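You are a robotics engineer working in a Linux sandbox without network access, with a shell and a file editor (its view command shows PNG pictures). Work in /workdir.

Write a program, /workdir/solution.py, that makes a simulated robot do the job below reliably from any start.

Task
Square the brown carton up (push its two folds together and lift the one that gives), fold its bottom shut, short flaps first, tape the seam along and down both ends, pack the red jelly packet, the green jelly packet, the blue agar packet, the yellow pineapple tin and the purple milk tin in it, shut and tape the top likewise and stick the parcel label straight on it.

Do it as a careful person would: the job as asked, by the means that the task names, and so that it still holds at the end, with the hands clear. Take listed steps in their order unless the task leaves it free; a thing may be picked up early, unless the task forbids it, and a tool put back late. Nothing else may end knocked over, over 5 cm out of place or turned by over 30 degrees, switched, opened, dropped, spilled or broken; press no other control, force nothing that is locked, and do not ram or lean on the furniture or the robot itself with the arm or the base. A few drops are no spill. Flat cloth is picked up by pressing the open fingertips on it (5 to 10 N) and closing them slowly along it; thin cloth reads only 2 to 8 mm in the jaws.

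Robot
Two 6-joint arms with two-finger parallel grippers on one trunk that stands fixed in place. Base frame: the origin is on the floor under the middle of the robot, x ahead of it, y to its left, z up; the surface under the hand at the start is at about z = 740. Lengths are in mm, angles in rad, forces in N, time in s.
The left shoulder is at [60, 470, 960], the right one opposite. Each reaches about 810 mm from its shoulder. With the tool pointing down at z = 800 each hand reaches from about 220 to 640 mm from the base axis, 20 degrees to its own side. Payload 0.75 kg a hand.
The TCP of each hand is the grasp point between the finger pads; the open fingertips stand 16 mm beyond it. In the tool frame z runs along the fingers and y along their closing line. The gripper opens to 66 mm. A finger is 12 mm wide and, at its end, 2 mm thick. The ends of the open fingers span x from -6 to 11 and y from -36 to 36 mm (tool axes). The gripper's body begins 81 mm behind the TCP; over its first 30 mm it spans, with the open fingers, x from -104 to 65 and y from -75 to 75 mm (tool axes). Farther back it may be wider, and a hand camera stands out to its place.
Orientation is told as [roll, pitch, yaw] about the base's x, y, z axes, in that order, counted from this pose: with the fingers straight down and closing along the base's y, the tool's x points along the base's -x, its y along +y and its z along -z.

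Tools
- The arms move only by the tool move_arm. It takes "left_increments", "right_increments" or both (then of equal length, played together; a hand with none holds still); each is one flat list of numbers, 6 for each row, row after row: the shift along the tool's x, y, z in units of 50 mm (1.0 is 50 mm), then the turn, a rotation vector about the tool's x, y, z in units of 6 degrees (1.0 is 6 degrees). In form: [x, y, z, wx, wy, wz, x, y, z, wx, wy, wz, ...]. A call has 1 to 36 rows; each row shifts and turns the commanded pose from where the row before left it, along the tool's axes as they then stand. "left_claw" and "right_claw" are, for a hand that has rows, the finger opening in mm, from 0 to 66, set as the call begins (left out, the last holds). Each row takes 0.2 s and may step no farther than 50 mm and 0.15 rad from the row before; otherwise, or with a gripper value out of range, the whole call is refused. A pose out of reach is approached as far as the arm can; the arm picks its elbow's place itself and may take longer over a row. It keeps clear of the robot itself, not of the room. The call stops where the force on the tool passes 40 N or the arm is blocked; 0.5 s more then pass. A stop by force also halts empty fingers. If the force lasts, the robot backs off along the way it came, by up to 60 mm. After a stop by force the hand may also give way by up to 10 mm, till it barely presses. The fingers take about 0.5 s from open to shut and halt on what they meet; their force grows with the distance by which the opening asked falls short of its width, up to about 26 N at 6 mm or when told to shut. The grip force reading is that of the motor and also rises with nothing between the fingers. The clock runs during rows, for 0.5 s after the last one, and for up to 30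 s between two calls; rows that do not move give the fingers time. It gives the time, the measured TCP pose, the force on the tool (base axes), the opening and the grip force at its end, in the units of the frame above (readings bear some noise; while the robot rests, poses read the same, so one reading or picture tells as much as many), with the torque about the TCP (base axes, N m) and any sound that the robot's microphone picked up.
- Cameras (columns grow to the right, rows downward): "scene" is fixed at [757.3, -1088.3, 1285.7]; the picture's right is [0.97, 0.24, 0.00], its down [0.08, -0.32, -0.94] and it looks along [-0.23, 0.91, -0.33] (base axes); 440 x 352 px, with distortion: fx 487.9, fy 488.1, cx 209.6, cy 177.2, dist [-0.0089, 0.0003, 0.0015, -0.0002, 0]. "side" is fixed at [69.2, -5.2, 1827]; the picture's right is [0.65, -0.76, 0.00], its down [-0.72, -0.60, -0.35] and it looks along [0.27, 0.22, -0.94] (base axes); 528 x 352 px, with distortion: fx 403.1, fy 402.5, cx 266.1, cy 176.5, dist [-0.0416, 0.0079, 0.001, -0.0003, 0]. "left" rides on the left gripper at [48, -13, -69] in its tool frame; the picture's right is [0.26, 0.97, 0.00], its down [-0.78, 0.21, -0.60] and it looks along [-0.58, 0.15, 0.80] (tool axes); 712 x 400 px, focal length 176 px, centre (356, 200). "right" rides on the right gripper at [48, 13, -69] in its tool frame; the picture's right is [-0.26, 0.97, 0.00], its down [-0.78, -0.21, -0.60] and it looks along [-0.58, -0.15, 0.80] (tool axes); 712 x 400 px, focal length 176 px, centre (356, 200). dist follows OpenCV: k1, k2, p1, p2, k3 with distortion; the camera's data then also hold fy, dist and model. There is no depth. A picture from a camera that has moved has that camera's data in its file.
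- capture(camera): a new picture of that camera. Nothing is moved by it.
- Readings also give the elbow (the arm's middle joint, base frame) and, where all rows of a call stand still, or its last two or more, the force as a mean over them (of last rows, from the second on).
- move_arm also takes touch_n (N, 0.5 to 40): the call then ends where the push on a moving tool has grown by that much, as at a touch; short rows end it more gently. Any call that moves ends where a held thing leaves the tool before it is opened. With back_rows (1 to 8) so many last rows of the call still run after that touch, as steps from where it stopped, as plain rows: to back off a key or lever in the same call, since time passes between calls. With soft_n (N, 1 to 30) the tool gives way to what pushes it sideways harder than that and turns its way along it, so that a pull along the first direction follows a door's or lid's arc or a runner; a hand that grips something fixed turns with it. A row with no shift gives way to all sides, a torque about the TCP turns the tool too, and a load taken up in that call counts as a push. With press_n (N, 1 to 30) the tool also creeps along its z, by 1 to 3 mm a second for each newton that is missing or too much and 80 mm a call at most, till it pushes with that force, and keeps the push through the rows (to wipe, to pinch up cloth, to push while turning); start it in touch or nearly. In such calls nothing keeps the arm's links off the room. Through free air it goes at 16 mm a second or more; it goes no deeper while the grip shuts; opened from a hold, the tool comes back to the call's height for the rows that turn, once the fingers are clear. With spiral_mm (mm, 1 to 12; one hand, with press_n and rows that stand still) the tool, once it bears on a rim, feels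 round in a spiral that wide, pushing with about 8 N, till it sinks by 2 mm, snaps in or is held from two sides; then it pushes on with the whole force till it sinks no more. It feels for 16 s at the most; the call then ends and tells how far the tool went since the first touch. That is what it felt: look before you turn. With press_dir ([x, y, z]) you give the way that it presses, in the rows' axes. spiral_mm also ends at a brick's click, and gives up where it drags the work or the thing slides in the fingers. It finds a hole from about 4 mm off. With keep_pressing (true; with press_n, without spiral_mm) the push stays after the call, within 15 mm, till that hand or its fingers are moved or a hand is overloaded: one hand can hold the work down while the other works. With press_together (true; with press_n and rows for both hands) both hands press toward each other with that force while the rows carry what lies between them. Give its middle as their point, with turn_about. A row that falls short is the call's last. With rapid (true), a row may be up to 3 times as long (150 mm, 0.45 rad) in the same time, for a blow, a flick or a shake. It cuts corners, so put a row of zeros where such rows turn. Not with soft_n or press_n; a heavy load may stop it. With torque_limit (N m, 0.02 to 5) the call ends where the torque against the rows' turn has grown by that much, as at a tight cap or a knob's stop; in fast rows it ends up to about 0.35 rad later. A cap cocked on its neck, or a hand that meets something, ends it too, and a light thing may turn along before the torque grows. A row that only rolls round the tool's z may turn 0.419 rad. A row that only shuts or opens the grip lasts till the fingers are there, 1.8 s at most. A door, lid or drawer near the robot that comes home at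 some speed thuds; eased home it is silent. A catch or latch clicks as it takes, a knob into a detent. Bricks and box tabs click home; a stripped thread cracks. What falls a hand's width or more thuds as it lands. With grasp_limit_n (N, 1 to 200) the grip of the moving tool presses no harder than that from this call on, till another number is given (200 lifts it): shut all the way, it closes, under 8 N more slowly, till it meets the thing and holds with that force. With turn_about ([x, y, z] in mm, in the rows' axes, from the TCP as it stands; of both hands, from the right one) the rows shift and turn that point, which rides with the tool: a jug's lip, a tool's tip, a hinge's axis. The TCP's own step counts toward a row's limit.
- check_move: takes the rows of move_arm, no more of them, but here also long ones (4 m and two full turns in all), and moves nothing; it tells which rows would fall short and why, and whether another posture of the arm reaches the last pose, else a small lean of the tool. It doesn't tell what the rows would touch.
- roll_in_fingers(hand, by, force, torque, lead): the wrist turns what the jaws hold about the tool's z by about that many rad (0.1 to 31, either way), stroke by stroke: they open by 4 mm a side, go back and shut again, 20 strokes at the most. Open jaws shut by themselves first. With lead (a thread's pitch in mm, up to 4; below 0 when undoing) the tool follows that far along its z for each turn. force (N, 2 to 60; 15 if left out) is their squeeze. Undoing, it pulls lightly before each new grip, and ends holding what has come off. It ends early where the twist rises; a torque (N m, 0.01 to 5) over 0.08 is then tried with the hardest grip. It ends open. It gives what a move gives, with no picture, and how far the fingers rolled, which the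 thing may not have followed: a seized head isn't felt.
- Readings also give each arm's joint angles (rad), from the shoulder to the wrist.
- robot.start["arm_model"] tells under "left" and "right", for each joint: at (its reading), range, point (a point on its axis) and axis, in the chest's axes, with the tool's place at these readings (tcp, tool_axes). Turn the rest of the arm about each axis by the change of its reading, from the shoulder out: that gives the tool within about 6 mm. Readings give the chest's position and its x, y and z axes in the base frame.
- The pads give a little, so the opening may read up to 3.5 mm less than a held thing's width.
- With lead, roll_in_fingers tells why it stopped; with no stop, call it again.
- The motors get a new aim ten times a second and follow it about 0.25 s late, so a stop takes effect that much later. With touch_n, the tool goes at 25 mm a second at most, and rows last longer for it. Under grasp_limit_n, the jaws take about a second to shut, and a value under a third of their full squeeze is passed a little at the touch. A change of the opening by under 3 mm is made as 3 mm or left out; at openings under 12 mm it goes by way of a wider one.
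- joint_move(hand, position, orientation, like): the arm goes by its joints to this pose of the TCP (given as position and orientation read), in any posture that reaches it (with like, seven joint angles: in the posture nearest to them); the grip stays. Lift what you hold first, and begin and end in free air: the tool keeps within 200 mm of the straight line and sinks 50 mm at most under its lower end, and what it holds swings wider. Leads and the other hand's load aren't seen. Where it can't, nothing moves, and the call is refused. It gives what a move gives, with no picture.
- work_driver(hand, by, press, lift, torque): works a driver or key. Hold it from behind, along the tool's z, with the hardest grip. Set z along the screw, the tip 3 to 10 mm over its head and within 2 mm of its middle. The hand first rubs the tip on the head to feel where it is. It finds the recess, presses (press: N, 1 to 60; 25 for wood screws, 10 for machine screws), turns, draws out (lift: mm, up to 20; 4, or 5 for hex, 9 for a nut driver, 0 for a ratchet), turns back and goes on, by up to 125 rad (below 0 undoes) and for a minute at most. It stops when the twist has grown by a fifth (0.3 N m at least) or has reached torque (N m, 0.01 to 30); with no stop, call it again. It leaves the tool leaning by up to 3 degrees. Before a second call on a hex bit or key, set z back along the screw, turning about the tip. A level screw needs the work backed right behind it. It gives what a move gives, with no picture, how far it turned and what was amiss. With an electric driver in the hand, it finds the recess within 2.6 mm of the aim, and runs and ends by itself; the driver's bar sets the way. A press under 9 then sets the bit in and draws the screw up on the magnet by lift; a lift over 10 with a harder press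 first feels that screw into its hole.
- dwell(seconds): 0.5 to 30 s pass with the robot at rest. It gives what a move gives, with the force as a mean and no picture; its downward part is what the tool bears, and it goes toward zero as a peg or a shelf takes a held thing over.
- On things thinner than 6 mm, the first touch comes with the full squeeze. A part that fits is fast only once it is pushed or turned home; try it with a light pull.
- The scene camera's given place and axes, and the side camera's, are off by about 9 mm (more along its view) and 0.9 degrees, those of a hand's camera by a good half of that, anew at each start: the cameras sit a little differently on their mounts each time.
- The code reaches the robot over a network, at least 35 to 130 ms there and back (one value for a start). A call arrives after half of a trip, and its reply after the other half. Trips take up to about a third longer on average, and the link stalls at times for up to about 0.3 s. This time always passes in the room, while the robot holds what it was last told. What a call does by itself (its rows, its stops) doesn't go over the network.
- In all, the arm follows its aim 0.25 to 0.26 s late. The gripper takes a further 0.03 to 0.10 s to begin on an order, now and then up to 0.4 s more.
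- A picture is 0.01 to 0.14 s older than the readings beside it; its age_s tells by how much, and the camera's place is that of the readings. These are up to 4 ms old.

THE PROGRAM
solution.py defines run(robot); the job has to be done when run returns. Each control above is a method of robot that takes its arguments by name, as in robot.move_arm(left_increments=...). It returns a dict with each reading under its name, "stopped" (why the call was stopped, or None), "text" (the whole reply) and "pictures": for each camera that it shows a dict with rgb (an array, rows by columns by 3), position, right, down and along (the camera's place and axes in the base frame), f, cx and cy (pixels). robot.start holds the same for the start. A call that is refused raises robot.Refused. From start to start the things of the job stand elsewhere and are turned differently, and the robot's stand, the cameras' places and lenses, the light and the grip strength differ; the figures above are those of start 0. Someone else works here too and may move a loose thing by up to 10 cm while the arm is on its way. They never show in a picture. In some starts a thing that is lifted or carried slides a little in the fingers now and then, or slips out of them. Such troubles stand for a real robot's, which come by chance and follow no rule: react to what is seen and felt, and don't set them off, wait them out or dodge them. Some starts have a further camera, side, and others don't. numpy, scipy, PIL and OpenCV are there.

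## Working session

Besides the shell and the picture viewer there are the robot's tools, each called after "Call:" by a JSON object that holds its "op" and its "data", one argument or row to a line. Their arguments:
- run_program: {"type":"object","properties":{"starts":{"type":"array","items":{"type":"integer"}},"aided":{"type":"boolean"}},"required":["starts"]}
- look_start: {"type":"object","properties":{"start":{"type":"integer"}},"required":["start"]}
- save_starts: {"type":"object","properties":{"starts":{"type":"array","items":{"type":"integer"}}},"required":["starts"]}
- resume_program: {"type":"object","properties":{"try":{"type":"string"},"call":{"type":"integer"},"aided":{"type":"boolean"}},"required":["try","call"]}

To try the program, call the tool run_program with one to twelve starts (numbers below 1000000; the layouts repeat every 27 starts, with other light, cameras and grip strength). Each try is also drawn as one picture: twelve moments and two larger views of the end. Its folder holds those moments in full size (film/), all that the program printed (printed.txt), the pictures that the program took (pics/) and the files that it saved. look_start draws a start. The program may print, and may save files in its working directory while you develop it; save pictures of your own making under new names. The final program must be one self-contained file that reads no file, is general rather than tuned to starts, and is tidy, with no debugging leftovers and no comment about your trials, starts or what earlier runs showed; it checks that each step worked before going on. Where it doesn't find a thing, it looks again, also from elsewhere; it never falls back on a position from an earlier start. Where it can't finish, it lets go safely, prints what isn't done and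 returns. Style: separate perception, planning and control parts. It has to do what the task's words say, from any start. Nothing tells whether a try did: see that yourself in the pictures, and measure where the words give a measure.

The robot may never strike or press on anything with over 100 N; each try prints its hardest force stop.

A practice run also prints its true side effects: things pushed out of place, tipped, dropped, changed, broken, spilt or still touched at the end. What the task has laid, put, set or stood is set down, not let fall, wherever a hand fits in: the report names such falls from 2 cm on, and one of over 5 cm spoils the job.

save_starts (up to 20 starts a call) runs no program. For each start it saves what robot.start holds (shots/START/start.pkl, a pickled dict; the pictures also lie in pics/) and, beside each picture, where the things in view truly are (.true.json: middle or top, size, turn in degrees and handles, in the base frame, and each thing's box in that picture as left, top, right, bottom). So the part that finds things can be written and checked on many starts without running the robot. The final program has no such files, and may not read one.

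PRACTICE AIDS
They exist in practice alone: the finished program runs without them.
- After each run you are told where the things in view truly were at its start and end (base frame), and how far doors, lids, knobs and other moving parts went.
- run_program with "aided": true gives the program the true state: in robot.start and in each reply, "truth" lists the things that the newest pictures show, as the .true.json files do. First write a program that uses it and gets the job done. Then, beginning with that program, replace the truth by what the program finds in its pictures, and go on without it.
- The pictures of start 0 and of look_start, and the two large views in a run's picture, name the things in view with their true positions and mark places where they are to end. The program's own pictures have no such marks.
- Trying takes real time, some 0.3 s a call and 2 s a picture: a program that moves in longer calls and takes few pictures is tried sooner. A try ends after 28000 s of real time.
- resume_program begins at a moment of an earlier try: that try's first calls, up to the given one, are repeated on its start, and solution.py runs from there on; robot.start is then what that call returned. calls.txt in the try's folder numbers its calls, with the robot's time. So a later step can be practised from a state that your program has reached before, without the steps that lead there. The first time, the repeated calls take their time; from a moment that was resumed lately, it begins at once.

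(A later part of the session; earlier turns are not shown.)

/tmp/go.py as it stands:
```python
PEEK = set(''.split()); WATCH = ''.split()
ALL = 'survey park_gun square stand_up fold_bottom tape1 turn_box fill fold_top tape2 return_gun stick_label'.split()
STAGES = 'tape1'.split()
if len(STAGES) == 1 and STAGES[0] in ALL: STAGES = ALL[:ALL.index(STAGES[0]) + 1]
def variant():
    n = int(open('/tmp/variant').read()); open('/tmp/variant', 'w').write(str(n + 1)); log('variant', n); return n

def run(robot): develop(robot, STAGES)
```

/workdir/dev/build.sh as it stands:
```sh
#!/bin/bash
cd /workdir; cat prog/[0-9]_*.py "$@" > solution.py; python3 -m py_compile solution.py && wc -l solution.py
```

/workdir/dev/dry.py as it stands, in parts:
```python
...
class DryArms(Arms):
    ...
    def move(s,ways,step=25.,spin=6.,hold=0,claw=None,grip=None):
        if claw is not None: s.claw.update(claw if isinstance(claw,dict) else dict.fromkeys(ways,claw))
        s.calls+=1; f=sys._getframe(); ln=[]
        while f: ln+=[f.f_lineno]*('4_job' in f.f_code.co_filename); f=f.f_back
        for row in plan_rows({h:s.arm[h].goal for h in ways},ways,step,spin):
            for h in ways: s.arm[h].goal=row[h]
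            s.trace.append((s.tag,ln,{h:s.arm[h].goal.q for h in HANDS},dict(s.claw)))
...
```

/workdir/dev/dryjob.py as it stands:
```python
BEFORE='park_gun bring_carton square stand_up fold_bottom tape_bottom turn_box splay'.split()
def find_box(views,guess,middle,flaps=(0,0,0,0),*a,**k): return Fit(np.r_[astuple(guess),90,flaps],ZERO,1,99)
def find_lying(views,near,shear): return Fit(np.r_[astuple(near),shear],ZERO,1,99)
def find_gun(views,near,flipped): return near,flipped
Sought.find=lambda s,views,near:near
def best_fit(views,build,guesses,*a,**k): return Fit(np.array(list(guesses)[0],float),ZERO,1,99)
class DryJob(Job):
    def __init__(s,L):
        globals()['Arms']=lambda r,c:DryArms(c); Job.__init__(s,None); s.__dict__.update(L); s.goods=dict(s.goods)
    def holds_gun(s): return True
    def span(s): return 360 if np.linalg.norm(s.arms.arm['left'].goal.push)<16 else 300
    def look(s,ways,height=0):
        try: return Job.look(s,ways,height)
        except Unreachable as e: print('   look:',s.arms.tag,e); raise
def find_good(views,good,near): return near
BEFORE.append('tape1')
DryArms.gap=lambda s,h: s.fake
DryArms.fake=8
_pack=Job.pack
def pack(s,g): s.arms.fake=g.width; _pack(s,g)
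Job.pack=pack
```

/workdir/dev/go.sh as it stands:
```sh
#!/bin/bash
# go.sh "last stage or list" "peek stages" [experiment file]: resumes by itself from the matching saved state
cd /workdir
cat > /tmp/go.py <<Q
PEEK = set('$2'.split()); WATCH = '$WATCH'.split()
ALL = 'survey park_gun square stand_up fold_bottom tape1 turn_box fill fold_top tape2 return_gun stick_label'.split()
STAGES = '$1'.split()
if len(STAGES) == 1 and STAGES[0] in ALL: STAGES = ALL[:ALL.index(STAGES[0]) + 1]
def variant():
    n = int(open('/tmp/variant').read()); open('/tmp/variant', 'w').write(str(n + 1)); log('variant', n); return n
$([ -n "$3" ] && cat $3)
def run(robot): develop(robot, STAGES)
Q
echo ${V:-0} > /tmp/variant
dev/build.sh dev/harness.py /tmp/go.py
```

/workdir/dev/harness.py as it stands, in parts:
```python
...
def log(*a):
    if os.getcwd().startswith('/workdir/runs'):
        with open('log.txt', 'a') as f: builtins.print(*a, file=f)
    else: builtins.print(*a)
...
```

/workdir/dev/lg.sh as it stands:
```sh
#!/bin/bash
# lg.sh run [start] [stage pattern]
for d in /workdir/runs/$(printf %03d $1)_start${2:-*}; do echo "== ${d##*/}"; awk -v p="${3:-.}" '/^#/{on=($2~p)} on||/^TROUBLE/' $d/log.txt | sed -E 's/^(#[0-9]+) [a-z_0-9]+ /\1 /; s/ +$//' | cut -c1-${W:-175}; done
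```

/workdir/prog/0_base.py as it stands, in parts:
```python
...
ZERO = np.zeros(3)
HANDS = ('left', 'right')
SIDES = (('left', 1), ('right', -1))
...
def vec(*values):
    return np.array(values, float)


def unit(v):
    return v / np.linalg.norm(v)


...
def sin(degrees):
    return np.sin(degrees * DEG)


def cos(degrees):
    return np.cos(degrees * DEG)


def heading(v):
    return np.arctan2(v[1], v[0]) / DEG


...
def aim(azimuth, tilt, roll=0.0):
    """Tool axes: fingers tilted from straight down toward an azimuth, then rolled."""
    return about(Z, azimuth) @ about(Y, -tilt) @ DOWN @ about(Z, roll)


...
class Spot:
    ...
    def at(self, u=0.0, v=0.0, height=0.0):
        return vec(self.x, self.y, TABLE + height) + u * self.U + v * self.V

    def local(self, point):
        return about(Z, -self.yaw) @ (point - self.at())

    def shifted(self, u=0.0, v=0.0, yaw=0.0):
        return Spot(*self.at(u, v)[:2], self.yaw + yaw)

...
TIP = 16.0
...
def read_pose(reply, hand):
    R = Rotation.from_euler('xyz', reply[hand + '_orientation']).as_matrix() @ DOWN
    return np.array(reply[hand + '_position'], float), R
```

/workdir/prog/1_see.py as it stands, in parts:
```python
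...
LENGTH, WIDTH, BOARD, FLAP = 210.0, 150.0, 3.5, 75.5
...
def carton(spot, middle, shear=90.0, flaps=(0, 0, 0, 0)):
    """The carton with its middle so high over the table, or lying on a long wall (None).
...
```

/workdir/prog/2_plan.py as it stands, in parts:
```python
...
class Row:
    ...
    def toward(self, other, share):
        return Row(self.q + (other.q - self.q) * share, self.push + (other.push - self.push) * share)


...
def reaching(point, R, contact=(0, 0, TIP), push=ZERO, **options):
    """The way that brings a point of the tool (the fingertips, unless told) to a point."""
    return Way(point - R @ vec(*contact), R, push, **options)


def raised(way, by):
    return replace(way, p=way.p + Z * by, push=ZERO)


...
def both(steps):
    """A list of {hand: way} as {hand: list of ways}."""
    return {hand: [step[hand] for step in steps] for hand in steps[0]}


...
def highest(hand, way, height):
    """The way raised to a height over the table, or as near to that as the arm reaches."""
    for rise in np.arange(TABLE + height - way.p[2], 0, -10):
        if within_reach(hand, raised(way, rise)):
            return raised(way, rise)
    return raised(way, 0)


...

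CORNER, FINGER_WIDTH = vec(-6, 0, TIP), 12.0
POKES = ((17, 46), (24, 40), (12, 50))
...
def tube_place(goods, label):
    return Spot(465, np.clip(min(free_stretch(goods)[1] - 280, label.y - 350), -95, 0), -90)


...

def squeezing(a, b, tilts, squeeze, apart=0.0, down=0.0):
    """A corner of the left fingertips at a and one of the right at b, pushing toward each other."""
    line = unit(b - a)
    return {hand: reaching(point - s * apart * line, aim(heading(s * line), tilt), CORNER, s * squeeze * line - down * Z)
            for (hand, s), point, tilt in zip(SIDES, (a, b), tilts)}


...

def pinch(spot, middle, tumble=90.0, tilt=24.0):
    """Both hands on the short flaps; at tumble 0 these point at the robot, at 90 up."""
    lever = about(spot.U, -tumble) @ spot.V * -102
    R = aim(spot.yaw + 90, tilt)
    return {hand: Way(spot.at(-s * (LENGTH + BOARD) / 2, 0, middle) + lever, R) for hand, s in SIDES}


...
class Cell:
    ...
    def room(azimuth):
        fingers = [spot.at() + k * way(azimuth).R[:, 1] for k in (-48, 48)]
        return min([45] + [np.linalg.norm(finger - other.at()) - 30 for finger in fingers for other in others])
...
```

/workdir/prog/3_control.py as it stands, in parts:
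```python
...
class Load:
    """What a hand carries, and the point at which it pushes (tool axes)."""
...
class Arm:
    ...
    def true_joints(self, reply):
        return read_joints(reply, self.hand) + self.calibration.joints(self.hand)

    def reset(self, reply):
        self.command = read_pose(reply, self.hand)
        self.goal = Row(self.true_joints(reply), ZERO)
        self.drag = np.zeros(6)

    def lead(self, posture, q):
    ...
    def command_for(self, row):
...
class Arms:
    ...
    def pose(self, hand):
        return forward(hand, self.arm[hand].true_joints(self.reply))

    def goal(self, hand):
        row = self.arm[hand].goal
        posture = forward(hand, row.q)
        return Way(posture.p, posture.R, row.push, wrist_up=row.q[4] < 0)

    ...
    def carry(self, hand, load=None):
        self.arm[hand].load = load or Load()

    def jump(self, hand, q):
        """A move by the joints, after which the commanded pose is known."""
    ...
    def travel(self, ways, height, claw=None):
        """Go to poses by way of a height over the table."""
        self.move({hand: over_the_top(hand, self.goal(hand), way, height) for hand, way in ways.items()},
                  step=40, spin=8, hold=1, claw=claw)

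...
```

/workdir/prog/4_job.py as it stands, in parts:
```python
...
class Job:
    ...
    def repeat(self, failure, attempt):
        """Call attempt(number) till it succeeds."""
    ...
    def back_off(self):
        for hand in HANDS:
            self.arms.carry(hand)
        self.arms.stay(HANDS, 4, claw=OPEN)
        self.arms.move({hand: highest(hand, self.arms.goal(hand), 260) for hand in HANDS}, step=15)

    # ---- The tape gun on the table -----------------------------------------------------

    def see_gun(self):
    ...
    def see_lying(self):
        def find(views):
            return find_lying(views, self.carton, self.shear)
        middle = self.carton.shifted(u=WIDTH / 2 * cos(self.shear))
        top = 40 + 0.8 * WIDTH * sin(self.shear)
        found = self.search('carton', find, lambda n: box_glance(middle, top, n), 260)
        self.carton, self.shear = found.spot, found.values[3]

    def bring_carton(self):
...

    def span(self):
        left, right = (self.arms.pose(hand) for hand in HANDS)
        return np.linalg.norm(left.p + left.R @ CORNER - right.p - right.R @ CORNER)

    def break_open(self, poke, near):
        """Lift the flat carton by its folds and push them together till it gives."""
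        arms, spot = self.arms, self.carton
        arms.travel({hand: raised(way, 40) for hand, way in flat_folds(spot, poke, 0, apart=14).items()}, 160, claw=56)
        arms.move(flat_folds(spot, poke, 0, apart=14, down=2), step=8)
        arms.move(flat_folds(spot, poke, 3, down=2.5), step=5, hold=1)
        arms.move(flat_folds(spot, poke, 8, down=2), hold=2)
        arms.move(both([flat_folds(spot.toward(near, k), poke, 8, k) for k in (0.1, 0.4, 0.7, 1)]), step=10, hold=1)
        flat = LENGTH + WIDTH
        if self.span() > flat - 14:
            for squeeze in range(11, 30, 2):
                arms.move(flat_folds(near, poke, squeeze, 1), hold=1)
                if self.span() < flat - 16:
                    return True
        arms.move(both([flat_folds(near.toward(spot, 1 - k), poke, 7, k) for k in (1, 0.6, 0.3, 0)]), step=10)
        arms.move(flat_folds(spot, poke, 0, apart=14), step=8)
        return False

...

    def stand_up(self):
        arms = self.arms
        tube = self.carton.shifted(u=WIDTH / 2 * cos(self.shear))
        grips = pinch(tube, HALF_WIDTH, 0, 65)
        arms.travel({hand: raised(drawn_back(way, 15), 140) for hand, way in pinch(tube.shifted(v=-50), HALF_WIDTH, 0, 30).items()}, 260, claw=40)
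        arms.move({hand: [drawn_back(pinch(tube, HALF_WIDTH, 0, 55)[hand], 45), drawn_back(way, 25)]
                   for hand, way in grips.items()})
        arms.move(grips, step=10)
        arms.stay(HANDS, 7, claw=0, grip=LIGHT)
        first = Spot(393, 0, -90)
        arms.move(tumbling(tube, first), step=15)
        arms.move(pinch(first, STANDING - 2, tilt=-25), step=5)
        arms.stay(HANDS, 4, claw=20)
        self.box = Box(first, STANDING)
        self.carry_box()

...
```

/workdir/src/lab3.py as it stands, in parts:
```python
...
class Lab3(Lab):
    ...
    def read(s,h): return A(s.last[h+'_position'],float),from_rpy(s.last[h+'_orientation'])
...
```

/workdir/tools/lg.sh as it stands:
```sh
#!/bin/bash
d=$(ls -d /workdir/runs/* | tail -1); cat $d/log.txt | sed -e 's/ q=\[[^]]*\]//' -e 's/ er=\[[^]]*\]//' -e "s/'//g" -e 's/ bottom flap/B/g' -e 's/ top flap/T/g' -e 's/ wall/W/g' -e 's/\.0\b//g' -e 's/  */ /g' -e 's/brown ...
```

Call:
{"op": "resume_program", "data": {
  "try": "087_start42",
  "call": 50,
  "aided": true
}}

```text
start 42: the program ran to its end; ended at 220 s after 66 calls; force stops 0; side effects: none; picture: runs/089_start42/film.png
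truly, at the start (base frame, mm): red jelly packet middle [324.0, 436.0, 755.0], turned -102.0 degrees; brown carton inside top [412.0, 205.0, 818.0], turned -124.0 degrees; green jelly packet middle [408.0, 388.0, 755.0], turned -86.0 degrees; blue agar packet middle [427.0, 555.0, 752.0], turned -81.0 degrees; yellow pineapple tin middle [338.0, 532.0, 758.0], turned -67.0 degrees; purple milk tin middle [359.0, -303.0, 757.0], turned -93.0 degrees; parcel label middle [524.0, 481.0, 815.0], turned -108.0 degrees; brown carton back bottom flap middle [291.0, 106.0, 751.0], turned to 0.0 degrees (shut 90.0, open 0.0); brown carton right wall middle [343.0, 34.0, 744.0], turned to 2.0 degrees (shut 90.0, open 0.0); brown carton back wall middle [361.0, 59.0, 751.0], turned to 178.0 degrees (shut 90.0, open 0.0); brown carton right top flap middle [410.0, -11.0, 744.0], turned to -0.0 degrees (shut 90.0, open 0.0); brown carton back top flap middle [430.0, 12.0, 751.0], turned to 0.0 degrees (shut 90.0, open 0.0); label feeder middle [549.0, 473.0, 777.0], turned -108.0 degrees; brown carton front bottom flap middle [376.0, 230.0, 742.0], turned to 0.0 degrees (shut 90.0, open 0.0); brown carton left bottom flap middle [396.0, 253.0, 748.0], turned to 0.0 degrees (shut 90.0, open 0.0); brown carton left wall middle [462.0, 208.0, 748.0], turned to 2.0 degrees (shut 90.0, open 0.0)
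truly, at the end (base frame, mm): red jelly packet middle [324.0, 436.0, 755.0], turned -102.0 degrees; brown carton inside top [390.0, 118.0, 818.0], turned -94.0 degrees; green jelly packet middle [408.0, 388.0, 755.0], turned -86.0 degrees; blue agar packet middle [427.0, 555.0, 752.0], turned -81.0 degrees; yellow pineapple tin middle [338.0, 532.0, 758.0], turned -67.0 degrees; purple milk tin middle [359.0, -303.0, 757.0], turned -93.0 degrees; parcel label middle [524.0, 481.0, 815.0], turned -108.0 degrees; brown carton back wall middle [421.0, -34.0, 755.0], turned to 176.5 degrees (shut 90.0, open 0.0); brown carton left wall middle [432.0, 146.0, 750.0], turned to 3.5 degrees (shut 90.0, open 0.0); brown carton right wall middle [419.0, -64.0, 746.0], turned to 3.5 degrees (shut 90.0, open 0.0); brown carton left bottom flap middle [352.0, 150.0, 750.0], turned to 0.1 degrees (shut 90.0, open 0.0); brown carton back bottom flap middle [337.0, -29.0, 755.0], turned to 0.4 degrees (shut 90.0, open 0.0); brown carton right bottom flap middle [339.0, -59.0, 746.0], turned to 0.0 degrees (shut 90.0, open 0.0); brown carton front bottom flap middle [346.0, 120.0, 742.0], turned to 0.3 degrees (shut 90.0, open 0.0); brown carton back top flap middle [504.0, -39.0, 755.0], turned to 0.0 degrees (shut 90.0, open 0.0); brown carton right top flap middle [498.0, -69.0, 746.0], turned to 0.0 degrees (shut 90.0, open 0.0)
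truly, parts that move: brown carton back bottom flap turns from 90 (shut) to 0 (open) degrees: 0 at the start, 0 to 0.4 on the way, 0.4 at the end; brown carton right wall turns from 90 (shut) to 0 (open) degrees: 2 at the start, 2 to 48.9 on the way, 3.5 at the end; brown carton back wall turns from 90 (shut) to 0 (open) degrees: 178 at the start, 131.1 to 178 on the way, 176.5 at the end; brown carton right top flap turns from 90 (shut) to 0 (open) degrees: -0 at the start, -0 to -0 on the way, 0 at the end; brown carton back top flap turns from 90 (shut) to 0 (open) degrees: 0 at the start, 0 to 0 on the way, 0 at the end; brown carton front bottom flap turns from 90 (shut) to 0 (open) degrees: 0 at the start, 0 to 1.4 on the way, 0.3 at the end; brown carton left bottom flap turns from 90 (shut) to 0 (open) degrees: 0 at the start, -0.1 to 0.4 on the way, 0.1 at the end; brown carton left wall turns from 90 (shut) to 0 (open) degrees: 2 at the start, 2 to 48.9 on the way, 3.5 at the end
TROUBLE square Trouble('the carton does not square up')
```

```bash
cd /workdir; dev/lg.sh 89
```

```text
== 089_start42
#51 l [367 243 903] e[0 0 0] F[1 0 4] g66/0 | r [367 10 904] e[0 1 1] F[1 1 4] g66/0
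   fit card [ 446  187 -124    2] m0.98 n252 s0.5
#54 l [447 253 793] e[-1 0 -2] F[2 0 3] g40/0 | r [309 42 794] e[1 -1 -1] F[1 0 2] g39/0
#55 l [446 256 766] e[-2 2 2] F[-5 3 14] g40/0 | r [306 41 769] e[-1 -2 4] F[-8 -17 20] g39/0
#56 l [397 180 767] e[2 4 2] F[6 1 1] g40/0 | r [397 -75 769] e[2 2 4] F[-6 -2 11] g39/1
#57 l [392 177 802] e[-3 2 -2] F[0 0 -5] g40/0 | r [399 -76 808] e[4 1 4] F[3 3 -6] g39/0
#58 l [392 161 902] e[0 0 0] F[1 0 3] g66/0 | r [393 -72 903] e[1 1 0] F[1 0 4] g66/0
   fit card [434 124 -91   2] m0.99 n288 s0.4
#61 l [437 254 796] e[0 1 -1] F[2 -1 3] g56/0 | r [431 -161 797] e[2 0 1] F[2 1 2] g56/0
#62 l [434 256 757] e[-3 3 0] F[-7 4 14] g55/0 | r [428 -162 757] e[0 -1 1] F[-10 -7 14] g57/3
#63 l [440 252 758] e[3 12 1] F[-12 14 16] g55/0 | r [437 -157 757] e[ 8 -10 2] F[-8 -13 13] g57/2
#64 l [438 237 757] e[1 -2 0] F[-5 10 8] g56/0 | r [428 -142 757] e[-1 5 1] F[-6 -8 6] g56/0
#65 l [387 237 809] e[-1 -6 1] F[7 1 -8] g56/0 | r [380 -136 878] e[0 3 2] F[0 -6 -5] g56/0
#66 l [386 237 810] e[-2 -6 2] F[6 4 -8] g56/0 | r [380 -136 879] e[0 3 2] F[0 -6 -4] g56/0
#67 l [385 237 810] e[-2 -6 2] F[4 7 -7] g56/0 | r [379 -134 880] e[0 5 4] F[2 -8 -3] g56/0
#68 l [385 237 810] e[-2 -6 2] F[5 7 -8] g56/0 | r [378 -131 881] e[-2 8 5] F[3 -7 -2] g56/0
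#69 l [376 223 812] e[-11 -20 4] F[2 3 -7] g56/0 | r [366 -119 883] e[-14 20 7] F[-1 -4 -2] g56/0
#71 l [465 117 768] e[0 -4 3] F[-3 2 6] g56/0 | r [464 -123 907] e[-1 3 -1] F[-5 -2 1] g56/0
#72 l [473 136 767] e[8 -6 16] F[3 -1 16] g56/0 | r [467 -147 920] e[2 0 -1] F[8 5 -2] g56/0
#73 l [429 112 1020] e[2 -2 1] F[5 -3 -2] g66/0 | r [429 -119 1019] e[2 0 0] F[9 6 1] g66/0
   fit card [381 135 -90   2] m1.00 n288 s0.5
#76 l [342 177 903] e[0 0 -1] F[1 0 4] g66/0 | r [344 -56 904] e[2 1 0] F[1 1 3] g66/0
   fit card [380 135 -90   2] m1.00 n292 s0.4
#79 l [345 193 793] e[0 1 -2] F[-1 1 3] g40/0 | r [345 -62 794] e[1 -1 -1] F[2 1 2] g39/0
#80 l [345 195 765] e[0 3 1] F[-5 8 20] g40/0 | r [345 -64 769] e[2 -3 4] F[-6 -10 24] g38/0
#81 l [400 181 766] e[5 6 1] F[-9 10 16] g40/0 | r [400 -78 769] e[5 -1 4] F[-10 -8 16] g39/0
#82 l [397 176 805] e[2 0 1] F[0 0 -6] g40/0 | r [398 -78 806] e[3 -1 2] F[1 1 -6] g39/0
#83 l [394 159 902] e[2 -2 -1] F[1 0 3] g66/0 | r [393 -74 902] e[1 -1 -1] F[1 0 4] g66/0
   fit card [436 122 -90   2] m0.99 n289 s0.4
#86 l [437 253 795] e[0 0 -2] F[1 0 3] g56/0 | r [435 -164 795] e[1 -2 -1] F[0 0 3] g56/0
#87 l [435 252 757] e[-2 -1 0] F[-7 4 16] g56/0 | r [436 -166 757] e[2 -4 1] F[-10 -8 14] g57/2
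#88 l [437 251 758] e[1 12 1] F[-18 17 24] g53/0 | r [444 -161 757] e[10 -13 1] F[-10 -15 15] g57/2
#89 l [437 233 758] e[1 -6 1] F[-6 8 7] g56/1 | r [439 -149 758] e[5 -1 2] F[-4 -11 11] g56/0
#90 l [382 230 811] e[-4 -12 3] F[6 -1 -6] g56/0 | r [378 -129 879] e[-6 11 2] F[0 -2 -5] g56/0
#91 l [432 220 765] e[-4 -18 8] F[-10 6 16] g56/1 | r [428 -137 758] e[-6 11 2] F[-8 -4 4] g56/0
#92 l [438 243 765] e[ 2 -10 8] F[5 -4 3] g56/1 | r [436 -162 758] e[2 0 2] F[6 3 -7] g56/0
#93 l [398 162 902] e[1 -1 -1] F[1 0 3] g66/0 | r [399 -70 903] e[2 0 1] F[1 1 4] g66/0
   fit card [413 153 -90   2] m1.00 n276 s0.4
#96 l [375 194 902] e[0 -1 -1] F[0 0 4] g66/0 | r [375 -39 902] e[0 0 -1] F[1 1 2] g66/0
   fit card [412 153 -90   2] m1.00 n292 s0.4
#99 l [378 210 792] e[0 0 -2] F[1 0 4] g40/0 | r [378 -44 792] e[1 -1 -2] F[2 2 3] g39/0
#100 l [379 212 766] e[1 2 1] F[-4 7 20] g40/0 | r [378 -46 768] e[2 -3 4] F[-5 -8 21] g38/0
#101 l [400 179 766] e[5 3 1] F[-7 8 14] g40/0 | r [399 -79 769] e[4 -1 4] F[5 5 1] g39/0
#102 l [397 174 805] e[2 -1 0] F[1 0 -6] g40/0 | r [396 -81 803] e[1 -3 -2] F[0 0 -6] g39/0
#103 l [393 160 902] e[1 -1 -1] F[1 0 4] g66/0 | r [393 -73 902] e[1 0 -1] F[1 2 4] g66/0
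   fit card [436 121 -90   2] m0.99 n292 s0.4
#106 l [438 247 796] e[2 -2 -1] F[1 -1 2] g56/0 | r [434 -166 792] e[0 -2 -3] F[-5 -2 4] g57/0
#107 l [435 249 758] e[-1 0 1] F[-10 5 14] g55/0 | r [436 -166 757] e[2 -2 2] F[-10 -7 14] g56/4
#108 l [441 243 757] e[5 8 0] F[-6 9 8] g56/0 | r [445 -162 757] e[11 -12 2] F[-8 -14 14] g57/2
#109 l [436 229 757] e[0 -6 0] F[-7 10 4] g56/0 | r [437 -149 757] e[2 2 2] F[-5 -11 9] g57/0
#110 l [382 224 811] e[-4 -15 3] F[6 -3 -6] g56/0 | r [375 -134 875] e[-9 9 -1] F[2 0 -6] g57/0
#111 l [436 229 758] e[0 -6 1] F[-8 10 6] g56/1 | r [436 -147 758] e[2 3 3] F[-6 -9 7] g57/0
#112 l [437 246 757] e[1 -3 0] F[7 -5 -4] g56/0 | r [436 -165 757] e[2 -1 2] F[6 2 -6] g57/0
#113 l [399 161 902] e[1 -1 -1] F[1 0 3] g66/0 | r [399 -71 902] e[1 0 -1] F[0 1 4] g66/0
   fit card [431 120 -93   3] m0.99 n289 s0.4
TROUBLE square Trouble('the carton does not square up')
      T  y0 t sh 4 b:0,0,0,0 t:?,0,0,?
```

```bash
cd /workdir; python3 - <<'P'
s=open('prog/2_plan.py').read()
a=s.index("def squeezing("); b=s.index("def pinch(")
s=s[:a]+'''def squeezing(a, b, tilts, squeeze, apart=0.0, down=(0, 0), contacts=(CORNER, CORNER)):
    """The left fingertips at a and the right ones at b, pushing toward each other."""
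    line = unit(b - a)
    return {hand: reaching(point - s * apart * unit(line * (1, 1, 0)), aim(heading(s * line), tilt), contact,
                           s * squeeze * line - weight * Z)
            for (hand, s), point, tilt, weight, contact in zip(SIDES, (a, b), tilts, down, contacts)}


def flat_folds(spot, poke, squeeze, lifted=0.0, apart=0.0, down=0.0):
    """The flat carton between the hands; it gives most easily when poked between its layers."""
    left, right = (FINGER_WIDTH * sin(tilt) for tilt in poke)
    a = spot.at(-LENGTH / 2, 0, left + 5 * lifted)
    b = spot.at(LENGTH / 2 + WIDTH - 10 * lifted ** 2, 0, right + 85 * lifted)
    return squeezing(a, b, (poke[0] + 12 * lifted, poke[1] - 14 * lifted), squeeze, apart, (down, down))


def open_folds(spot, shear, tipped, squeeze, apart=0.0, down=0.0):
    """The opened carton between the hands, tipped up about its lower right crease."""
    crease, rise = spot.at(LENGTH / 2, 0, BOARD + min(4, tipped)), shear - tipped
    a = crease + LENGTH * (Z * sin(tipped) - spot.U * cos(tipped))
    b = crease + WIDTH * (Z * sin(rise) + spot.U * cos(rise))
    tilts = max(17 + min(18, tipped), rise - 40), 8 + 0.4 * tipped
    return squeezing(a, b, tilts, squeeze, apart, (down, 0), (CORNER, FLANK))


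def pushing_open(spot, shear):
    """The right fold is pushed up along its arc, as far as the left hand leaves room."""
    return both([open_folds(spot, angle, 0, 4, down=2) for angle in np.linspace(shear, max(shear, 66), 4)])


def overbending(start, end, shear, most):
    """Card springs back, so it is bent well past square and then let out again."""
    states = ((max(78, shear + 8), 10, 5), (max(94, shear + 16), 28, 5), (115, 44, 5), (most, most - 86, 5),
              (most - 15, most - 101, 4), (110, 26, 3), (98, 18, 2), (90, 12, 1))
    return both([open_folds(start.toward(end, min(1, n / 3)), *state) for n, state in enumerate(states)])


'''+s[b:]
s=s.replace("CORNER, FINGER_WIDTH = vec(-6, 0, TIP), 12.0","CORNER, FLANK, FINGER_WIDTH = vec(-6, 0, TIP), vec(-6, 0, TIP - 12), 12.0")
open('prog/2_plan.py','w').write(s)
s=open('prog/4_job.py').read()
a=s.index("    def break_open("); b=s.index("    def stand_up(")
s=s[:a]+'''    def break_open(self, poke):
        """Push the flat carton's folds together and lift the right one till it gives."""
        arms, spot, near = self.arms, self.carton, replace(self.carton, x=385)
        arms.travel({hand: raised(way, 40) for hand, way in flat_folds(spot, poke, 0, apart=14).items()}, 160, claw=56)
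        arms.move(flat_folds(spot, poke, 0, apart=14, down=2), step=8)
        arms.move(flat_folds(spot, poke, 3, down=2.5), step=5, hold=1)
        arms.move(flat_folds(spot, poke, 8, down=2), hold=2)
        arms.move(both([flat_folds(spot.toward(near, k), poke, 8, k) for k in (0.1, 0.4, 0.7, 1)]), step=10, hold=1)
        flat = self.span()
        for squeeze in range(11, 30, 2):
            arms.move(flat_folds(near, poke, squeeze, 1), hold=1)
            log('span', round(flat), round(self.span()))
            if self.span() < flat - 8:
                arms.move(open_folds(near, 52, 0, 4), step=8, hold=2)
                arms.move(open_folds(near, 35, 0, 0, 25), step=8)
                self.shear = 35
                break
        else:
            arms.move(both([flat_folds(near, poke, 7, k) for k in (1, 0.6, 0.3, 0)]), step=10)
            arms.move(flat_folds(near, poke, 0, apart=14), step=8)
        self.carton = near

    def push_open(self, most):
        arms, spot, shear = self.arms, self.carton, self.shear
        place = tube_place(self.goods.values(), self.label)
        outside = open_folds(spot, shear, 0, 0, 20)
        arms.travel({hand: raised(way, 30) for hand, way in outside.items()}, 200, claw=56)
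        arms.move(open_folds(spot, shear, 0, 0, 20, down=2), step=8)
        arms.move(pushing_open(spot, shear), step=7)
        arms.move(overbending(spot, place, shear, most), step=8)
        arms.move(open_folds(place, 90, 8, 0, 25), step=6)
        self.carton, self.shear = place, 88

    def square(self):
        def pop(number):
            if self.shear < 15:
                self.bring_carton()
                self.break_open(POKES[number % len(POKES)])
                self.see_lying()
            return self.shear >= 15

        def bend(number):
            self.repeat('the flat carton does not give', pop)
            self.push_open(146 + 3 * number)
            self.see_lying()
            return abs(self.shear - 90) < 10
        for hand in HANDS:
            self.arms.carry(hand, Load(contact=CORNER))
        self.repeat('the carton does not square up', bend)
        for hand in HANDS:
            self.arms.carry(hand)

'''+s[b:]
open('prog/4_job.py','w').write(s)
P
echo "log=lambda *a:None" >> dev/dryjob.py; python3 dev/dry.py "square" 2>&1 | tail -20; dev/go.sh square square
```

```text
('square', 'l reach') 5 layout 4 line [200, 214, 76, 219]
('square', 'l feeder') 7 layout 25 line [201, 214, 76, 219]
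('square', 'r purple') 7 layout 18 line [175, 208, 76, 213, 76, 219]
('square', 'r platform') 4 layout 15 line [160, 207, 76, 213, 76, 219]
calls 32 rows 219
2002 solution.py
```

Call:
{"op": "resume_program", "data": {
  "try": "087_start42",
  "call": 50,
  "aided": true
}}

```text
start 42: the program ran to its end; ended at 176 s after 81 calls; force stops 1, the hardest at 40 N; side effects: none; picture: runs/090_start42/film.png
truly, at the start (base frame, mm): red jelly packet middle [324.0, 436.0, 755.0], turned -102.0 degrees; brown carton inside top [412.0, 205.0, 818.0], turned -124.0 degrees; green jelly packet middle [408.0, 388.0, 755.0], turned -86.0 degrees; blue agar packet middle [427.0, 555.0, 752.0], turned -81.0 degrees; yellow pineapple tin middle [338.0, 532.0, 758.0], turned -67.0 degrees; purple milk tin middle [359.0, -303.0, 757.0], turned -93.0 degrees; parcel label middle [524.0, 481.0, 815.0], turned -108.0 degrees; brown carton back bottom flap middle [291.0, 106.0, 751.0], turned to 0.0 degrees (shut 90.0, open 0.0); brown carton right wall middle [343.0, 34.0, 744.0], turned to 2.0 degrees (shut 90.0, open 0.0); brown carton back wall middle [361.0, 59.0, 751.0], turned to 178.0 degrees (shut 90.0, open 0.0); brown carton right top flap middle [410.0, -11.0, 744.0], turned to -0.0 degrees (shut 90.0, open 0.0); brown carton back top flap middle [430.0, 12.0, 751.0], turned to 0.0 degrees (shut 90.0, open 0.0); label feeder middle [549.0, 473.0, 777.0], turned -108.0 degrees; brown carton front bottom flap middle [376.0, 230.0, 742.0], turned to 0.0 degrees (shut 90.0, open 0.0); brown carton left bottom flap middle [396.0, 253.0, 748.0], turned to 0.0 degrees (shut 90.0, open 0.0); brown carton left wall middle [462.0, 208.0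, 748.0], turned to 2.0 degrees (shut 90.0, open 0.0)
truly, at the end (base frame, mm): red jelly packet middle [324.0, 436.0, 755.0], turned -102.0 degrees; brown carton inside top [390.0, 121.0, 818.0], turned -90.0 degrees; green jelly packet middle [408.0, 388.0, 755.0], turned -86.0 degrees; blue agar packet middle [427.0, 555.0, 752.0], turned -81.0 degrees; yellow pineapple tin middle [338.0, 532.0, 758.0], turned -67.0 degrees; purple milk tin middle [359.0, -303.0, 757.0], turned -93.0 degrees; parcel label middle [524.0, 481.0, 815.0], turned -108.0 degrees; brown carton back bottom flap middle [346.0, -29.0, 751.0], turned to 0.4 degrees (shut 90.0, open 0.0); brown carton left bottom flap middle [350.0, 151.0, 748.0], turned to 0.2 degrees (shut 90.0, open 0.0); brown carton right bottom flap middle [350.0, -59.0, 744.0], turned to 0.0 degrees (shut 90.0, open 0.0); brown carton front bottom flap middle [346.0, 121.0, 742.0], turned to 0.1 degrees (shut 90.0, open 0.0); brown carton back wall middle [430.0, -29.0, 751.0], turned to 178.0 degrees (shut 90.0, open 0.0); brown carton left wall middle [430.0, 151.0, 748.0], turned to 2.0 degrees (shut 90.0, open 0.0); brown carton right wall middle [430.0, -60.0, 744.0], turned to 2.0 degrees (shut 90.0, open 0.0); brown carton back top flap middle [513.0, -29.0, 751.0], turned to 0.0 degrees (shut 90.0, open 0.0); brown carton left top flap middle [510.0, 151.0, 748.0], turned to 0.0 degrees (shut 90.0, open 0.0)
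truly, parts that move: brown carton back bottom flap turns from 90 (shut) to 0 (open) degrees: 0 at the start, 0 to 0.4 on the way, 0.4 at the end; brown carton right wall turns from 90 (shut) to 0 (open) degrees: 2 at the start, 2 to 2 on the way, 2 at the end; brown carton back wall turns from 90 (shut) to 0 (open) degrees: 178 at the start, 178 to 178 on the way, 178 at the end; brown carton right top flap turns from 90 (shut) to 0 (open) degrees: -0 at the start, -0 to -0 on the way, 0 at the end; brown carton back top flap turns from 90 (shut) to 0 (open) degrees: 0 at the start, 0 to 0 on the way, 0 at the end; brown carton front bottom flap turns from 90 (shut) to 0 (open) degrees: 0 at the start, 0 to 0.1 on the way, 0.1 at the end; brown carton left bottom flap turns from 90 (shut) to 0 (open) degrees: 0 at the start, 0 to 0.3 on the way, 0.2 at the end; brown carton left wall turns from 90 (shut) to 0 (open) degrees: 2 at the start, 2 to 2 on the way, 2 at the end
TROUBLE square Trouble('the flat carton does not give')
```

```bash
cd /workdir; dev/lg.sh 90 | grep -v "^      T" | sed -n '8,75p'
```

```text
#63 l [392 162 901] e[0 1 -2] F[-2 2 1] g66/0 | r [392 -72 902] e[0 1 0] F[1 1 4] g66/0
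   fit card [435 125 -91   2] m0.99 n287 s0.4
#67 l [438 254 797] e[0 0 0] F[2 0 3] g56/0 | r [429 -161 794] e[1 -2 -1] F[-1 0 2] g56/0
#69 l [435 256 757] e[-2 2 0] F[-7 5 14] g55/0 | r [428 -162 757] e[0 -2 1] F[-10 -7 15] g57/3
#71 l [440 252 757] e[3 12 0] F[-12 14 16] g55/0 | r [436 -157 757] e[ 8 -11 1] F[-8 -14 14] g56/2
#73 l [439 238 757] e[2 -2 0] F[0 -2 3] g56/0 | r [427 -140 757] e[-1 5 2] F[-1 2 0] g56/0  STOP stopped in row 3 (right hand): the force on the tool passed its limit at 40 N 
#75 l [440 239 757] e[1 0 0] F[3 -1 -5] g66/0 | r [430 -143 759] e[3 -3 2] F[0 0 -4] g66/0
#77 l [439 239 1006] e[0 1 6] F[1 -2 -5] g66/0 | r [429 -143 1008] e[2 -3 8] F[1 3 -4] g66/0
#79 l [399 168 911] e[4 1 8] F[1 0 3] g66/0 | r [399 -70 912] e[4 -3 9] F[2 2 4] g66/0
   fit card [435 126 -91   2] m1.00 n295 s0.4
#83 l [440 260 802] e[4 3 5] F[0 0 3] g56/0 | r [436 -161 801] e[5 -4 5] F[1 -1 3] g56/0
#85 l [439 259 761] e[2 2 4] F[-2 1 3] g56/0 | r [437 -161 761] e[6 -4 5] F[-5 -3 4] g56/0
#87 l [437 237 762] e[0 -6 5] F[-4 3 2] g56/0 | r [432 -140 761] e[1 4 5] F[-5 -4 3] g56/0
#89 l [437 235 762] e[1 -8 5] F[-5 7 3] g56/1 | r [432 -139 762] e[1 5 6] F[-7 -8 2] g56/0
#91 l [387 231 771] e[ 0 -15 12] F[6 -3 -6] g56/0 | r [378 -120 857] e[-4 12 12] F[0 0 -6] g56/0
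#93 l [385 229 772] e[-2 -17 12] F[3 0 -7] g56/0 | r [373 -115 857] e[-9 16 12] F[1 1 -4] g56/0
span 334 327
#95 l [383 225 773] e[-4 -21 14] F[6 -1 -6] g56/0 | r [371 -112 858] e[-10 19 14] F[0 0 -3] g56/0
span 334 321
#97 l [393 234 768] e[6 -8 11] F[0 0 -3] g56/0 | r [381 -73 873] e[-1 5 8] F[-7 -7 0] g56/0
#99 l [391 266 763] e[4 -1 6] F[6 -2 -6] g56/0 | r [386 -134 842] e[5 -1 9] F[6 6 -2] g56/0
#101 l [347 184 974] e[1 2 6] F[0 0 3] g66/0 | r [350 -55 977] e[3 -3 9] F[0 1 4] g66/0
   fit card [432 125 -90   2] m1.00 n389 s0.4
#105 l [397 168 909] e[3 1 7] F[0 0 3] g66/0 | r [401 -70 912] e[7 -3 9] F[0 1 4] g66/0
   fit card [432 125 -90   2] m0.99 n294 s0.4
#109 l [435 253 803] e[3 0 6] F[2 -1 4] g56/0 | r [440 -162 802] e[6 -2 7] F[-5 -2 3] g56/0
#111 l [433 255 760] e[2 2 3] F[-1 -1 4] g56/0 | r [439 -162 760] e[5 -2 5] F[-4 -3 4] g56/0
#113 l [433 234 762] e[1 -5 5] F[-6 4 3] g56/0 | r [435 -143 760] e[1 3 5] F[-5 -4 4] g56/0
#115 l [434 234 762] e[2 -5 5] F[-5 7 5] g56/0 | r [436 -143 761] e[2 4 6] F[-5 -8 4] g56/0
#117 l [385 228 770] e[ 0 -14 10] F[7 -4 -6] g56/0 | r [381 -125 851] e[-5 10 8] F[4 2 -5] g56/0
#119 l [385 225 772] e[ 0 -17 12] F[6 -2 -4] g56/0 | r [377 -120 854] e[-9 14 10] F[6 3 -4] g56/0
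span 336 329
#121 l [383 221 773] e[-1 -21 14] F[5 -2 -5] g56/0 | r [374 -118 854] e[-12 17 10] F[-1 -2 -4] g56/0
span 336 323
#123 l [391 232 771] e[7 -9 14] F[-4 5 3] g56/0 | r [384 -74 872] e[-2 5 7] F[-7 -8 0] g56/0
#125 l [390 264 763] e[5 -1 6] F[5 -3 -6] g56/0 | r [392 -137 841] e[6 -2 8] F[8 7 -4] g56/0
#127 l [348 182 973] e[1 1 5] F[0 0 4] g66/0 | r [353 -56 976] e[5 -3 8] F[1 1 2] g66/0
   fit card [431 125 -90   2] m1.00 n385 s0.4
TROUBLE square Trouble('the flat carton does not give')
```

```bash
cd /workdir; python3 - <<'P'
s=open('prog/2_plan.py').read()
a=s.index("def flat_folds("); b=s.index("def open_folds(")
s=s[:a]+'''def flat_folds(spot, poke, squeeze, lifted=0.0, apart=0.0, down=0.0):
    """The flat carton between the hands; it gives most easily when poked between its layers.

    poke holds the tilts that bring the fingers' corners to that height as they stand on the table.
    """
    left, right = (FINGER_WIDTH * sin(tilt) for tilt in poke)
    a = spot.at(-LENGTH / 2, 0, left + 5 * lifted)
    b = spot.at(LENGTH / 2 + WIDTH - 10 * lifted ** 2, 0, right + 85 * lifted)
    return squeezing(a, b, (poke[0] + 12 * lifted, poke[1] - 14 * lifted), squeeze, apart, (down, down))


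'''+s[b:]
open('prog/2_plan.py','w').write(s)
s=open('prog/4_job.py').read()
a=s.index("    def span("); b=s.index("        arms.move(both([flat_folds(spot.toward(near")
s=s[:a]+'''    def corner(self, hand):
        posture = self.arms.pose(hand)
        return posture.p + posture.R @ CORNER

    def span(self):
        return np.linalg.norm(self.corner('left') - self.corner('right'))

    def take_folds(self, poke):
        """Fingertips jam when they slide on the table, so the left hand hovers as it closes up."""
        arms, upright = self.arms, (3, poke[1])
        beside = flat_folds(self.carton, upright, 0, apart=10, down=1)
        arms.travel({hand: raised(way, 30) for hand, way in beside.items()}, 160, claw=56)
        arms.move(beside, step=8, hold=1)
        hover = arms.pose('left').p[2] - beside['left'].p[2] + 2.5
        stop = self.carton.local(self.corner('right'))[0]
        spot = self.carton.shifted(u=stop - LENGTH / 2 - WIDTH)
        pushing = flat_folds(spot, upright, 5)['left']
        arms.move({'left': [raised(beside['left'], hover + 1), replace(pushing, p=pushing.p + Z * hover)]}, step=5, hold=2)
        log('hover', hover, arms.pose('left').p[2] - beside['left'].p[2], 'stop', stop, spot.local(self.corner('left')), spot.local(self.corner('right')))
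        fold = spot.shifted(u=spot.local(self.corner('left'))[0] + LENGTH / 2)
        landing = flat_folds(fold, poke, 0, apart=2, down=1)['left']
        arms.move({'left': [raised(landing, hover + 2), landing]}, step=5, spin=4, hold=1)
        log('landed', spot.local(self.corner('left')))
        self.carton = spot.toward(fold, 0.5)
        arms.move(flat_folds(self.carton, poke, 8, down=1), hold=2)
        log('held', spot.local(self.corner('left')), spot.local(self.corner('right')))

    def break_open(self, poke):
        """Push the flat carton's folds together and lift the right one till it gives."""
        self.take_folds(poke)
        arms, spot, near = self.arms, self.carton, replace(self.carton, x=385)
'''+s[b:]
s=s.replace('''        self.arms.move({hand: highest(hand, self.arms.goal(hand), 260) for hand in HANDS}, step=15)
''','''        self.arms.move({hand: highest(hand, self.arms.goal(hand), 260) for hand in HANDS}, step=15)
        for hand in HANDS:
            self.arms.jump(hand, self.arms.arm[hand].goal.q)
''')
open('prog/4_job.py','w').write(s)
s=open('prog/3_control.py').read()
s=s.replace('''        self.command = read_pose(reply, self.hand)
        self.goal = Row(self.true_joints(reply), ZERO)
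        self.drag = np.zeros(6)
''','''        """After a stop the arm is told to stay where it is."""
        self.goal, self.drag = Row(self.true_joints(reply), ZERO), np.zeros(6)
        self.command = self.command_for(self.goal)
''')
open('prog/3_control.py','w').write(s)
P
dev/go.sh square square
```

```text
2027 solution.py
```

Call:
{"op": "resume_program", "data": {
  "try": "087_start42",
  "call": 50,
  "aided": true
}}

```text
start 42: the program ran to its end; ended at 225 s after 131 calls; force stops 0; side effects: none; picture: runs/091_start42/film.png
truly, at the start (base frame, mm): red jelly packet middle [324.0, 436.0, 755.0], turned -102.0 degrees; brown carton inside top [412.0, 205.0, 818.0], turned -124.0 degrees; green jelly packet middle [408.0, 388.0, 755.0], turned -86.0 degrees; blue agar packet middle [427.0, 555.0, 752.0], turned -81.0 degrees; yellow pineapple tin middle [338.0, 532.0, 758.0], turned -67.0 degrees; purple milk tin middle [359.0, -303.0, 757.0], turned -93.0 degrees; parcel label middle [524.0, 481.0, 815.0], turned -108.0 degrees; brown carton back bottom flap middle [291.0, 106.0, 751.0], turned to 0.0 degrees (shut 90.0, open 0.0); brown carton right wall middle [343.0, 34.0, 744.0], turned to 2.0 degrees (shut 90.0, open 0.0); brown carton back wall middle [361.0, 59.0, 751.0], turned to 178.0 degrees (shut 90.0, open 0.0); brown carton right top flap middle [410.0, -11.0, 744.0], turned to -0.0 degrees (shut 90.0, open 0.0); brown carton back top flap middle [430.0, 12.0, 751.0], turned to 0.0 degrees (shut 90.0, open 0.0); label feeder middle [549.0, 473.0, 777.0], turned -108.0 degrees; brown carton front bottom flap middle [376.0, 230.0, 742.0], turned to 0.0 degrees (shut 90.0, open 0.0); brown carton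 left bottom flap middle [396.0, 253.0, 748.0], turned to 0.0 degrees (shut 90.0, open 0.0); brown carton left wall middle [462.0, 208.0, 748.0], turned to 2.0 degrees (shut 90.0, open 0.0)
truly, at the end (base frame, mm): red jelly packet middle [324.0, 436.0, 755.0], turned -102.0 degrees; brown carton inside top [348.0, 110.0, 818.0], turned -91.0 degrees; green jelly packet middle [408.0, 388.0, 755.0], turned -86.0 degrees; blue agar packet middle [427.0, 555.0, 752.0], turned -81.0 degrees; yellow pineapple tin middle [338.0, 532.0, 758.0], turned -67.0 degrees; purple milk tin middle [359.0, -303.0, 757.0], turned -93.0 degrees; parcel label middle [524.0, 481.0, 815.0], turned -108.0 degrees; brown carton back wall middle [386.0, -37.0, 775.0], turned to 168.6 degrees (shut 90.0, open 0.0); brown carton back bottom flap middle [302.0, -36.0, 775.0], turned to 0.4 degrees (shut 90.0, open 0.0); brown carton left bottom flap middle [308.0, 143.0, 761.0], turned to -0.6 degrees (shut 90.0, open 0.0); brown carton left wall middle [388.0, 142.0, 760.0], turned to 11.4 degrees (shut 90.0, open 0.0); brown carton right bottom flap middle [305.0, -68.0, 757.0], turned to 0.4 degrees (shut 90.0, open 0.0); brown carton right wall middle [385.0, -69.0, 757.0], turned to 11.4 degrees (shut 90.0, open 0.0); brown carton back top flap middle [470.0, -38.0, 775.0], turned to 0.0 degrees (shut 90.0, open 0.0); brown carton front bottom flap middle [304.0, 111.0, 742.0], turned to 1.1 degrees (shut 90.0, open 0.0); brown carton left top flap middle [468.0, 141.0, 760.0], turned to 0.0 degrees (shut 90.0, open 0.0)
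truly, parts that move: brown carton back bottom flap turns from 90 (shut) to 0 (open) degrees: 0 at the start, 0 to 0.4 on the way, 0.4 at the end; brown carton right wall turns from 90 (shut) to 0 (open) degrees: 2 at the start, 2 to 49 on the way, 11.4 at the end; brown carton back wall turns from 90 (shut) to 0 (open) degrees: 178 at the start, 131.1 to 178 on the way, 168.6 at the end; brown carton right top flap turns from 90 (shut) to 0 (open) degrees: -0 at the start, -0 to -0 on the way, -0 at the end; brown carton back top flap turns from 90 (shut) to 0 (open) degrees: 0 at the start, 0 to 0 on the way, 0 at the end; brown carton front bottom flap turns from 90 (shut) to 0 (open) degrees: 0 at the start, 0 to 1.6 on the way, 1.1 at the end; brown carton left bottom flap turns from 90 (shut) to 0 (open) degrees: 0 at the start, -0.6 to 0.3 on the way, -0.6 at the end; brown carton left wall turns from 90 (shut) to 0 (open) degrees: 2 at the start, 2 to 49 on the way, 11.4 at the end
TROUBLE square Trouble('the flat carton does not give')
```

```bash
cd /workdir; dev/lg.sh 91 | sed -E 's/^ +T.*sh ([0-9?]+).*/@\1/' | tr '\n' '~' | sed 's/~@/ sh/g' | tr '~' '\n' | sed -n '9,60p'
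```

```text
   fit card [434 125 -91   2] m0.99 n287 s0.4
#67 l [437 247 786] e[0 0 -1] F[1 0 3] g56/0 | r [427 -156 784] e[0 -1 -1] F[-5 -2 3] g56/0 sh2
#69 l [435 248 756] e[-1 1 -1] F[-2 1 10] g56/0 | r [428 -157 757] e[1 -1 2] F[-9 -6 12] g56/0 sh?
#71 l [434 218 759] e[-2 -7 1] F[-3 6 3] g56/0 sh?
hover 1.8645058192300894 2.366222247549672 stop 266.3079117327187 [-97.5  -2.2   3. ] [255.2   1.8  10.4]
#73 l [437 224 757] e[0 1 0] F[-1 1 9] g56/0 sh?
landed [-100.1    0.2    3.8]
#75 l [437 224 757] e[0 -1 0] F[1 6 8] g56/1 | r [428 -156 757] e[0 5 2] F[7 -1 -2] g56/0 sh?
held [-100.1    0.2    3.8] [253.9   0.1  10.7]
#77 l [387 223 761] e[-1 -5 2] F[6 1 -9] g56/0 | r [377 -146 844] e[-2 3 0] F[2 -4 -5] g56/0 sh2
#79 l [386 223 761] e[-2 -5 1] F[4 5 -8] g56/0 | r [377 -145 846] e[-2 4 2] F[5 -6 -2] g56/0 sh2
span 352 352
#81 l [387 223 762] e[-1 -5 2] F[4 7 -8] g56/0 | r [377 -145 846] e[-2 4 2] F[-1 -9 -2] g56/0 sh2
span 352 352
#83 l [388 222 762] e[0 -6 3] F[7 7 -9] g56/0 | r [376 -144 846] e[-3 5 2] F[-1 -10 -2] g56/0 sh13
span 352 350
#85 l [380 214 763] e[-8 -14 3] F[0 6 -7] g56/0 | r [367 -133 848] e[-12 15 4] F[-1 -8 -1] g56/0 sh41
span 352 332
#87 l [391 228 760] e[4 3 3] F[-3 8 -2] g56/0 | r [385 -99 864] e[5 -5 -1] F[-6 -13 3] g56/0 sh46
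#89 l [389 250 757] e[0 -1 0] F[6 -4 -5] g56/0 | r [380 -151 833] e[1 -1 1] F[7 6 -4] g56/0 sh12
#91 l [346 166 968] e[0 0 0] F[0 -1 3] g66/0 | r [346 -68 968] e[1 0 0] F[2 1 4] g66/0 sh12
   fit card [383 120 -91  12] m0.98 n290 s0.4
#95 l [343 163 924] e[-1 0 0] F[1 0 4] g66/0 | r [344 -71 924] e[0 0 0] F[1 1 3] g66/0 sh12
   fit card [383 119 -91  12] m0.93 n256 s0.4
#99 l [348 178 793] e[-1 1 -1] F[1 0 3] g40/0 | r [348 -78 794] e[2 -1 -1] F[3 1 2] g39/0 sh12
#101 l [347 179 766] e[-1 3 1] F[-5 6 17] g40/0 | r [347 -80 769] e[0 -3 4] F[-8 -10 22] g39/0 sh2
#103 l [397 180 765] e[2 4 1] F[-9 9 15] g40/0 | r [397 -79 769] e[2 -2 4] F[-9 -9 15] g39/0 sh2
#105 l [396 178 805] e[1 2 1] F[2 0 -6] g40/0 | r [398 -78 808] e[3 -1 3] F[4 4 -5] g39/0 sh3
#107 l [392 163 923] e[0 0 0] F[1 0 3] g66/0 | r [393 -72 925] e[1 0 2] F[2 1 2] g66/0 sh3
   fit card [435 121 -91   3] m0.99 n297 s0.4
#111 l [436 243 786] e[-1 0 0] F[0 0 4] g56/0 | r [429 -160 785] e[1 -1 -1] F[2 0 3] g55/0 sh3
#113 l [436 243 756] e[-1 1 0] F[0 1 8] g56/0 | r [429 -162 757] e[0 -3 1] F[-7 -7 11] g55/2 sh?
#115 l [433 213 759] e[-3 -7 1] F[-6 7 3] g56/0 sh3
hover 2.178955018891884 3.1919833988031314 stop 267.7614255363532 [-97.7  -3.4   3.9] [255.4   1.3   8.8]
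#117 l [437 220 758] e[0 0 1] F[-1 2 8] g56/1 sh?
landed [-100.2    0.2    5.8]
#119 l [437 220 758] e[0 -2 1] F[5 3 2] g56/0 | r [425 -158 758] e[-3 7 2] F[6 -1 -3] g55/0 sh?
held [-99.5  -0.2   5.8] [251.3  -3.6   9.5]
#121 l [384 214 762] e[-4 -9 3] F[7 -1 -8] g56/0 | r [375 -145 847] e[-5 8 2] F[0 -2 -7] g55/0 sh27
#123 l [383 213 764] e[-5 -11 5] F[6 0 -7] g56/0 | r [373 -142 848] e[-6 11 4] F[-1 -3 -4] g55/0 sh33
span 343 338
#125 l [382 210 766] e[-6 -14 6] F[3 2 -8] g56/0 | r [371 -140 848] e[-8 13 4] F[1 -3 -4] g55/0 sh39
span 343 333
#127 l [390 215 765] e[3 -5 8] F[-2 4 1] g56/0 | r [384 -104 865] e[4 -4 0] F[-7 -13 3] g55/0 sh49
#129 l [386 244 758] e[-2 -1 0] F[6 -4 -4] g56/0 | r [380 -155 834] e[1 0 1] F[7 6 -4] g55/0 sh13
#131 l [344 159 967] e[-2 -1 0] F[0 0 2] g66/0 | r [346 -74 967] e[0 0 0] F[1 0 4] g66/0 sh13
   fit card [383 115 -91  12] m0.99 n293 s0.4
#135 l [342 159 925] e[-2 0 0] F[1 -1 4] g66/0 | r [345 -77 925] e[1 -2 0] F[1 0 4] g66/0 sh13
   fit card [384 115 -91  12] m0.94 n259 s0.4
#139 l [348 173 793] e[-2 1 -1] F[1 -1 4] g40/0 | r [346 -83 794] e[0 -2 0] F[2 0 3] g40/0 sh12
#141 l [348 175 766] e[-1 3 1] F[-3 5 15] g40/0 | r [346 -85 769] e[0 -4 4] F[-6 -12 26] g39/0 sh2
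#143 l [397 180 766] e[2 5 1] F[-9 8 14] g40/0 | r [397 -80 768] e[2 -3 4] F[-10 -10 16] g39/0 sh2
```

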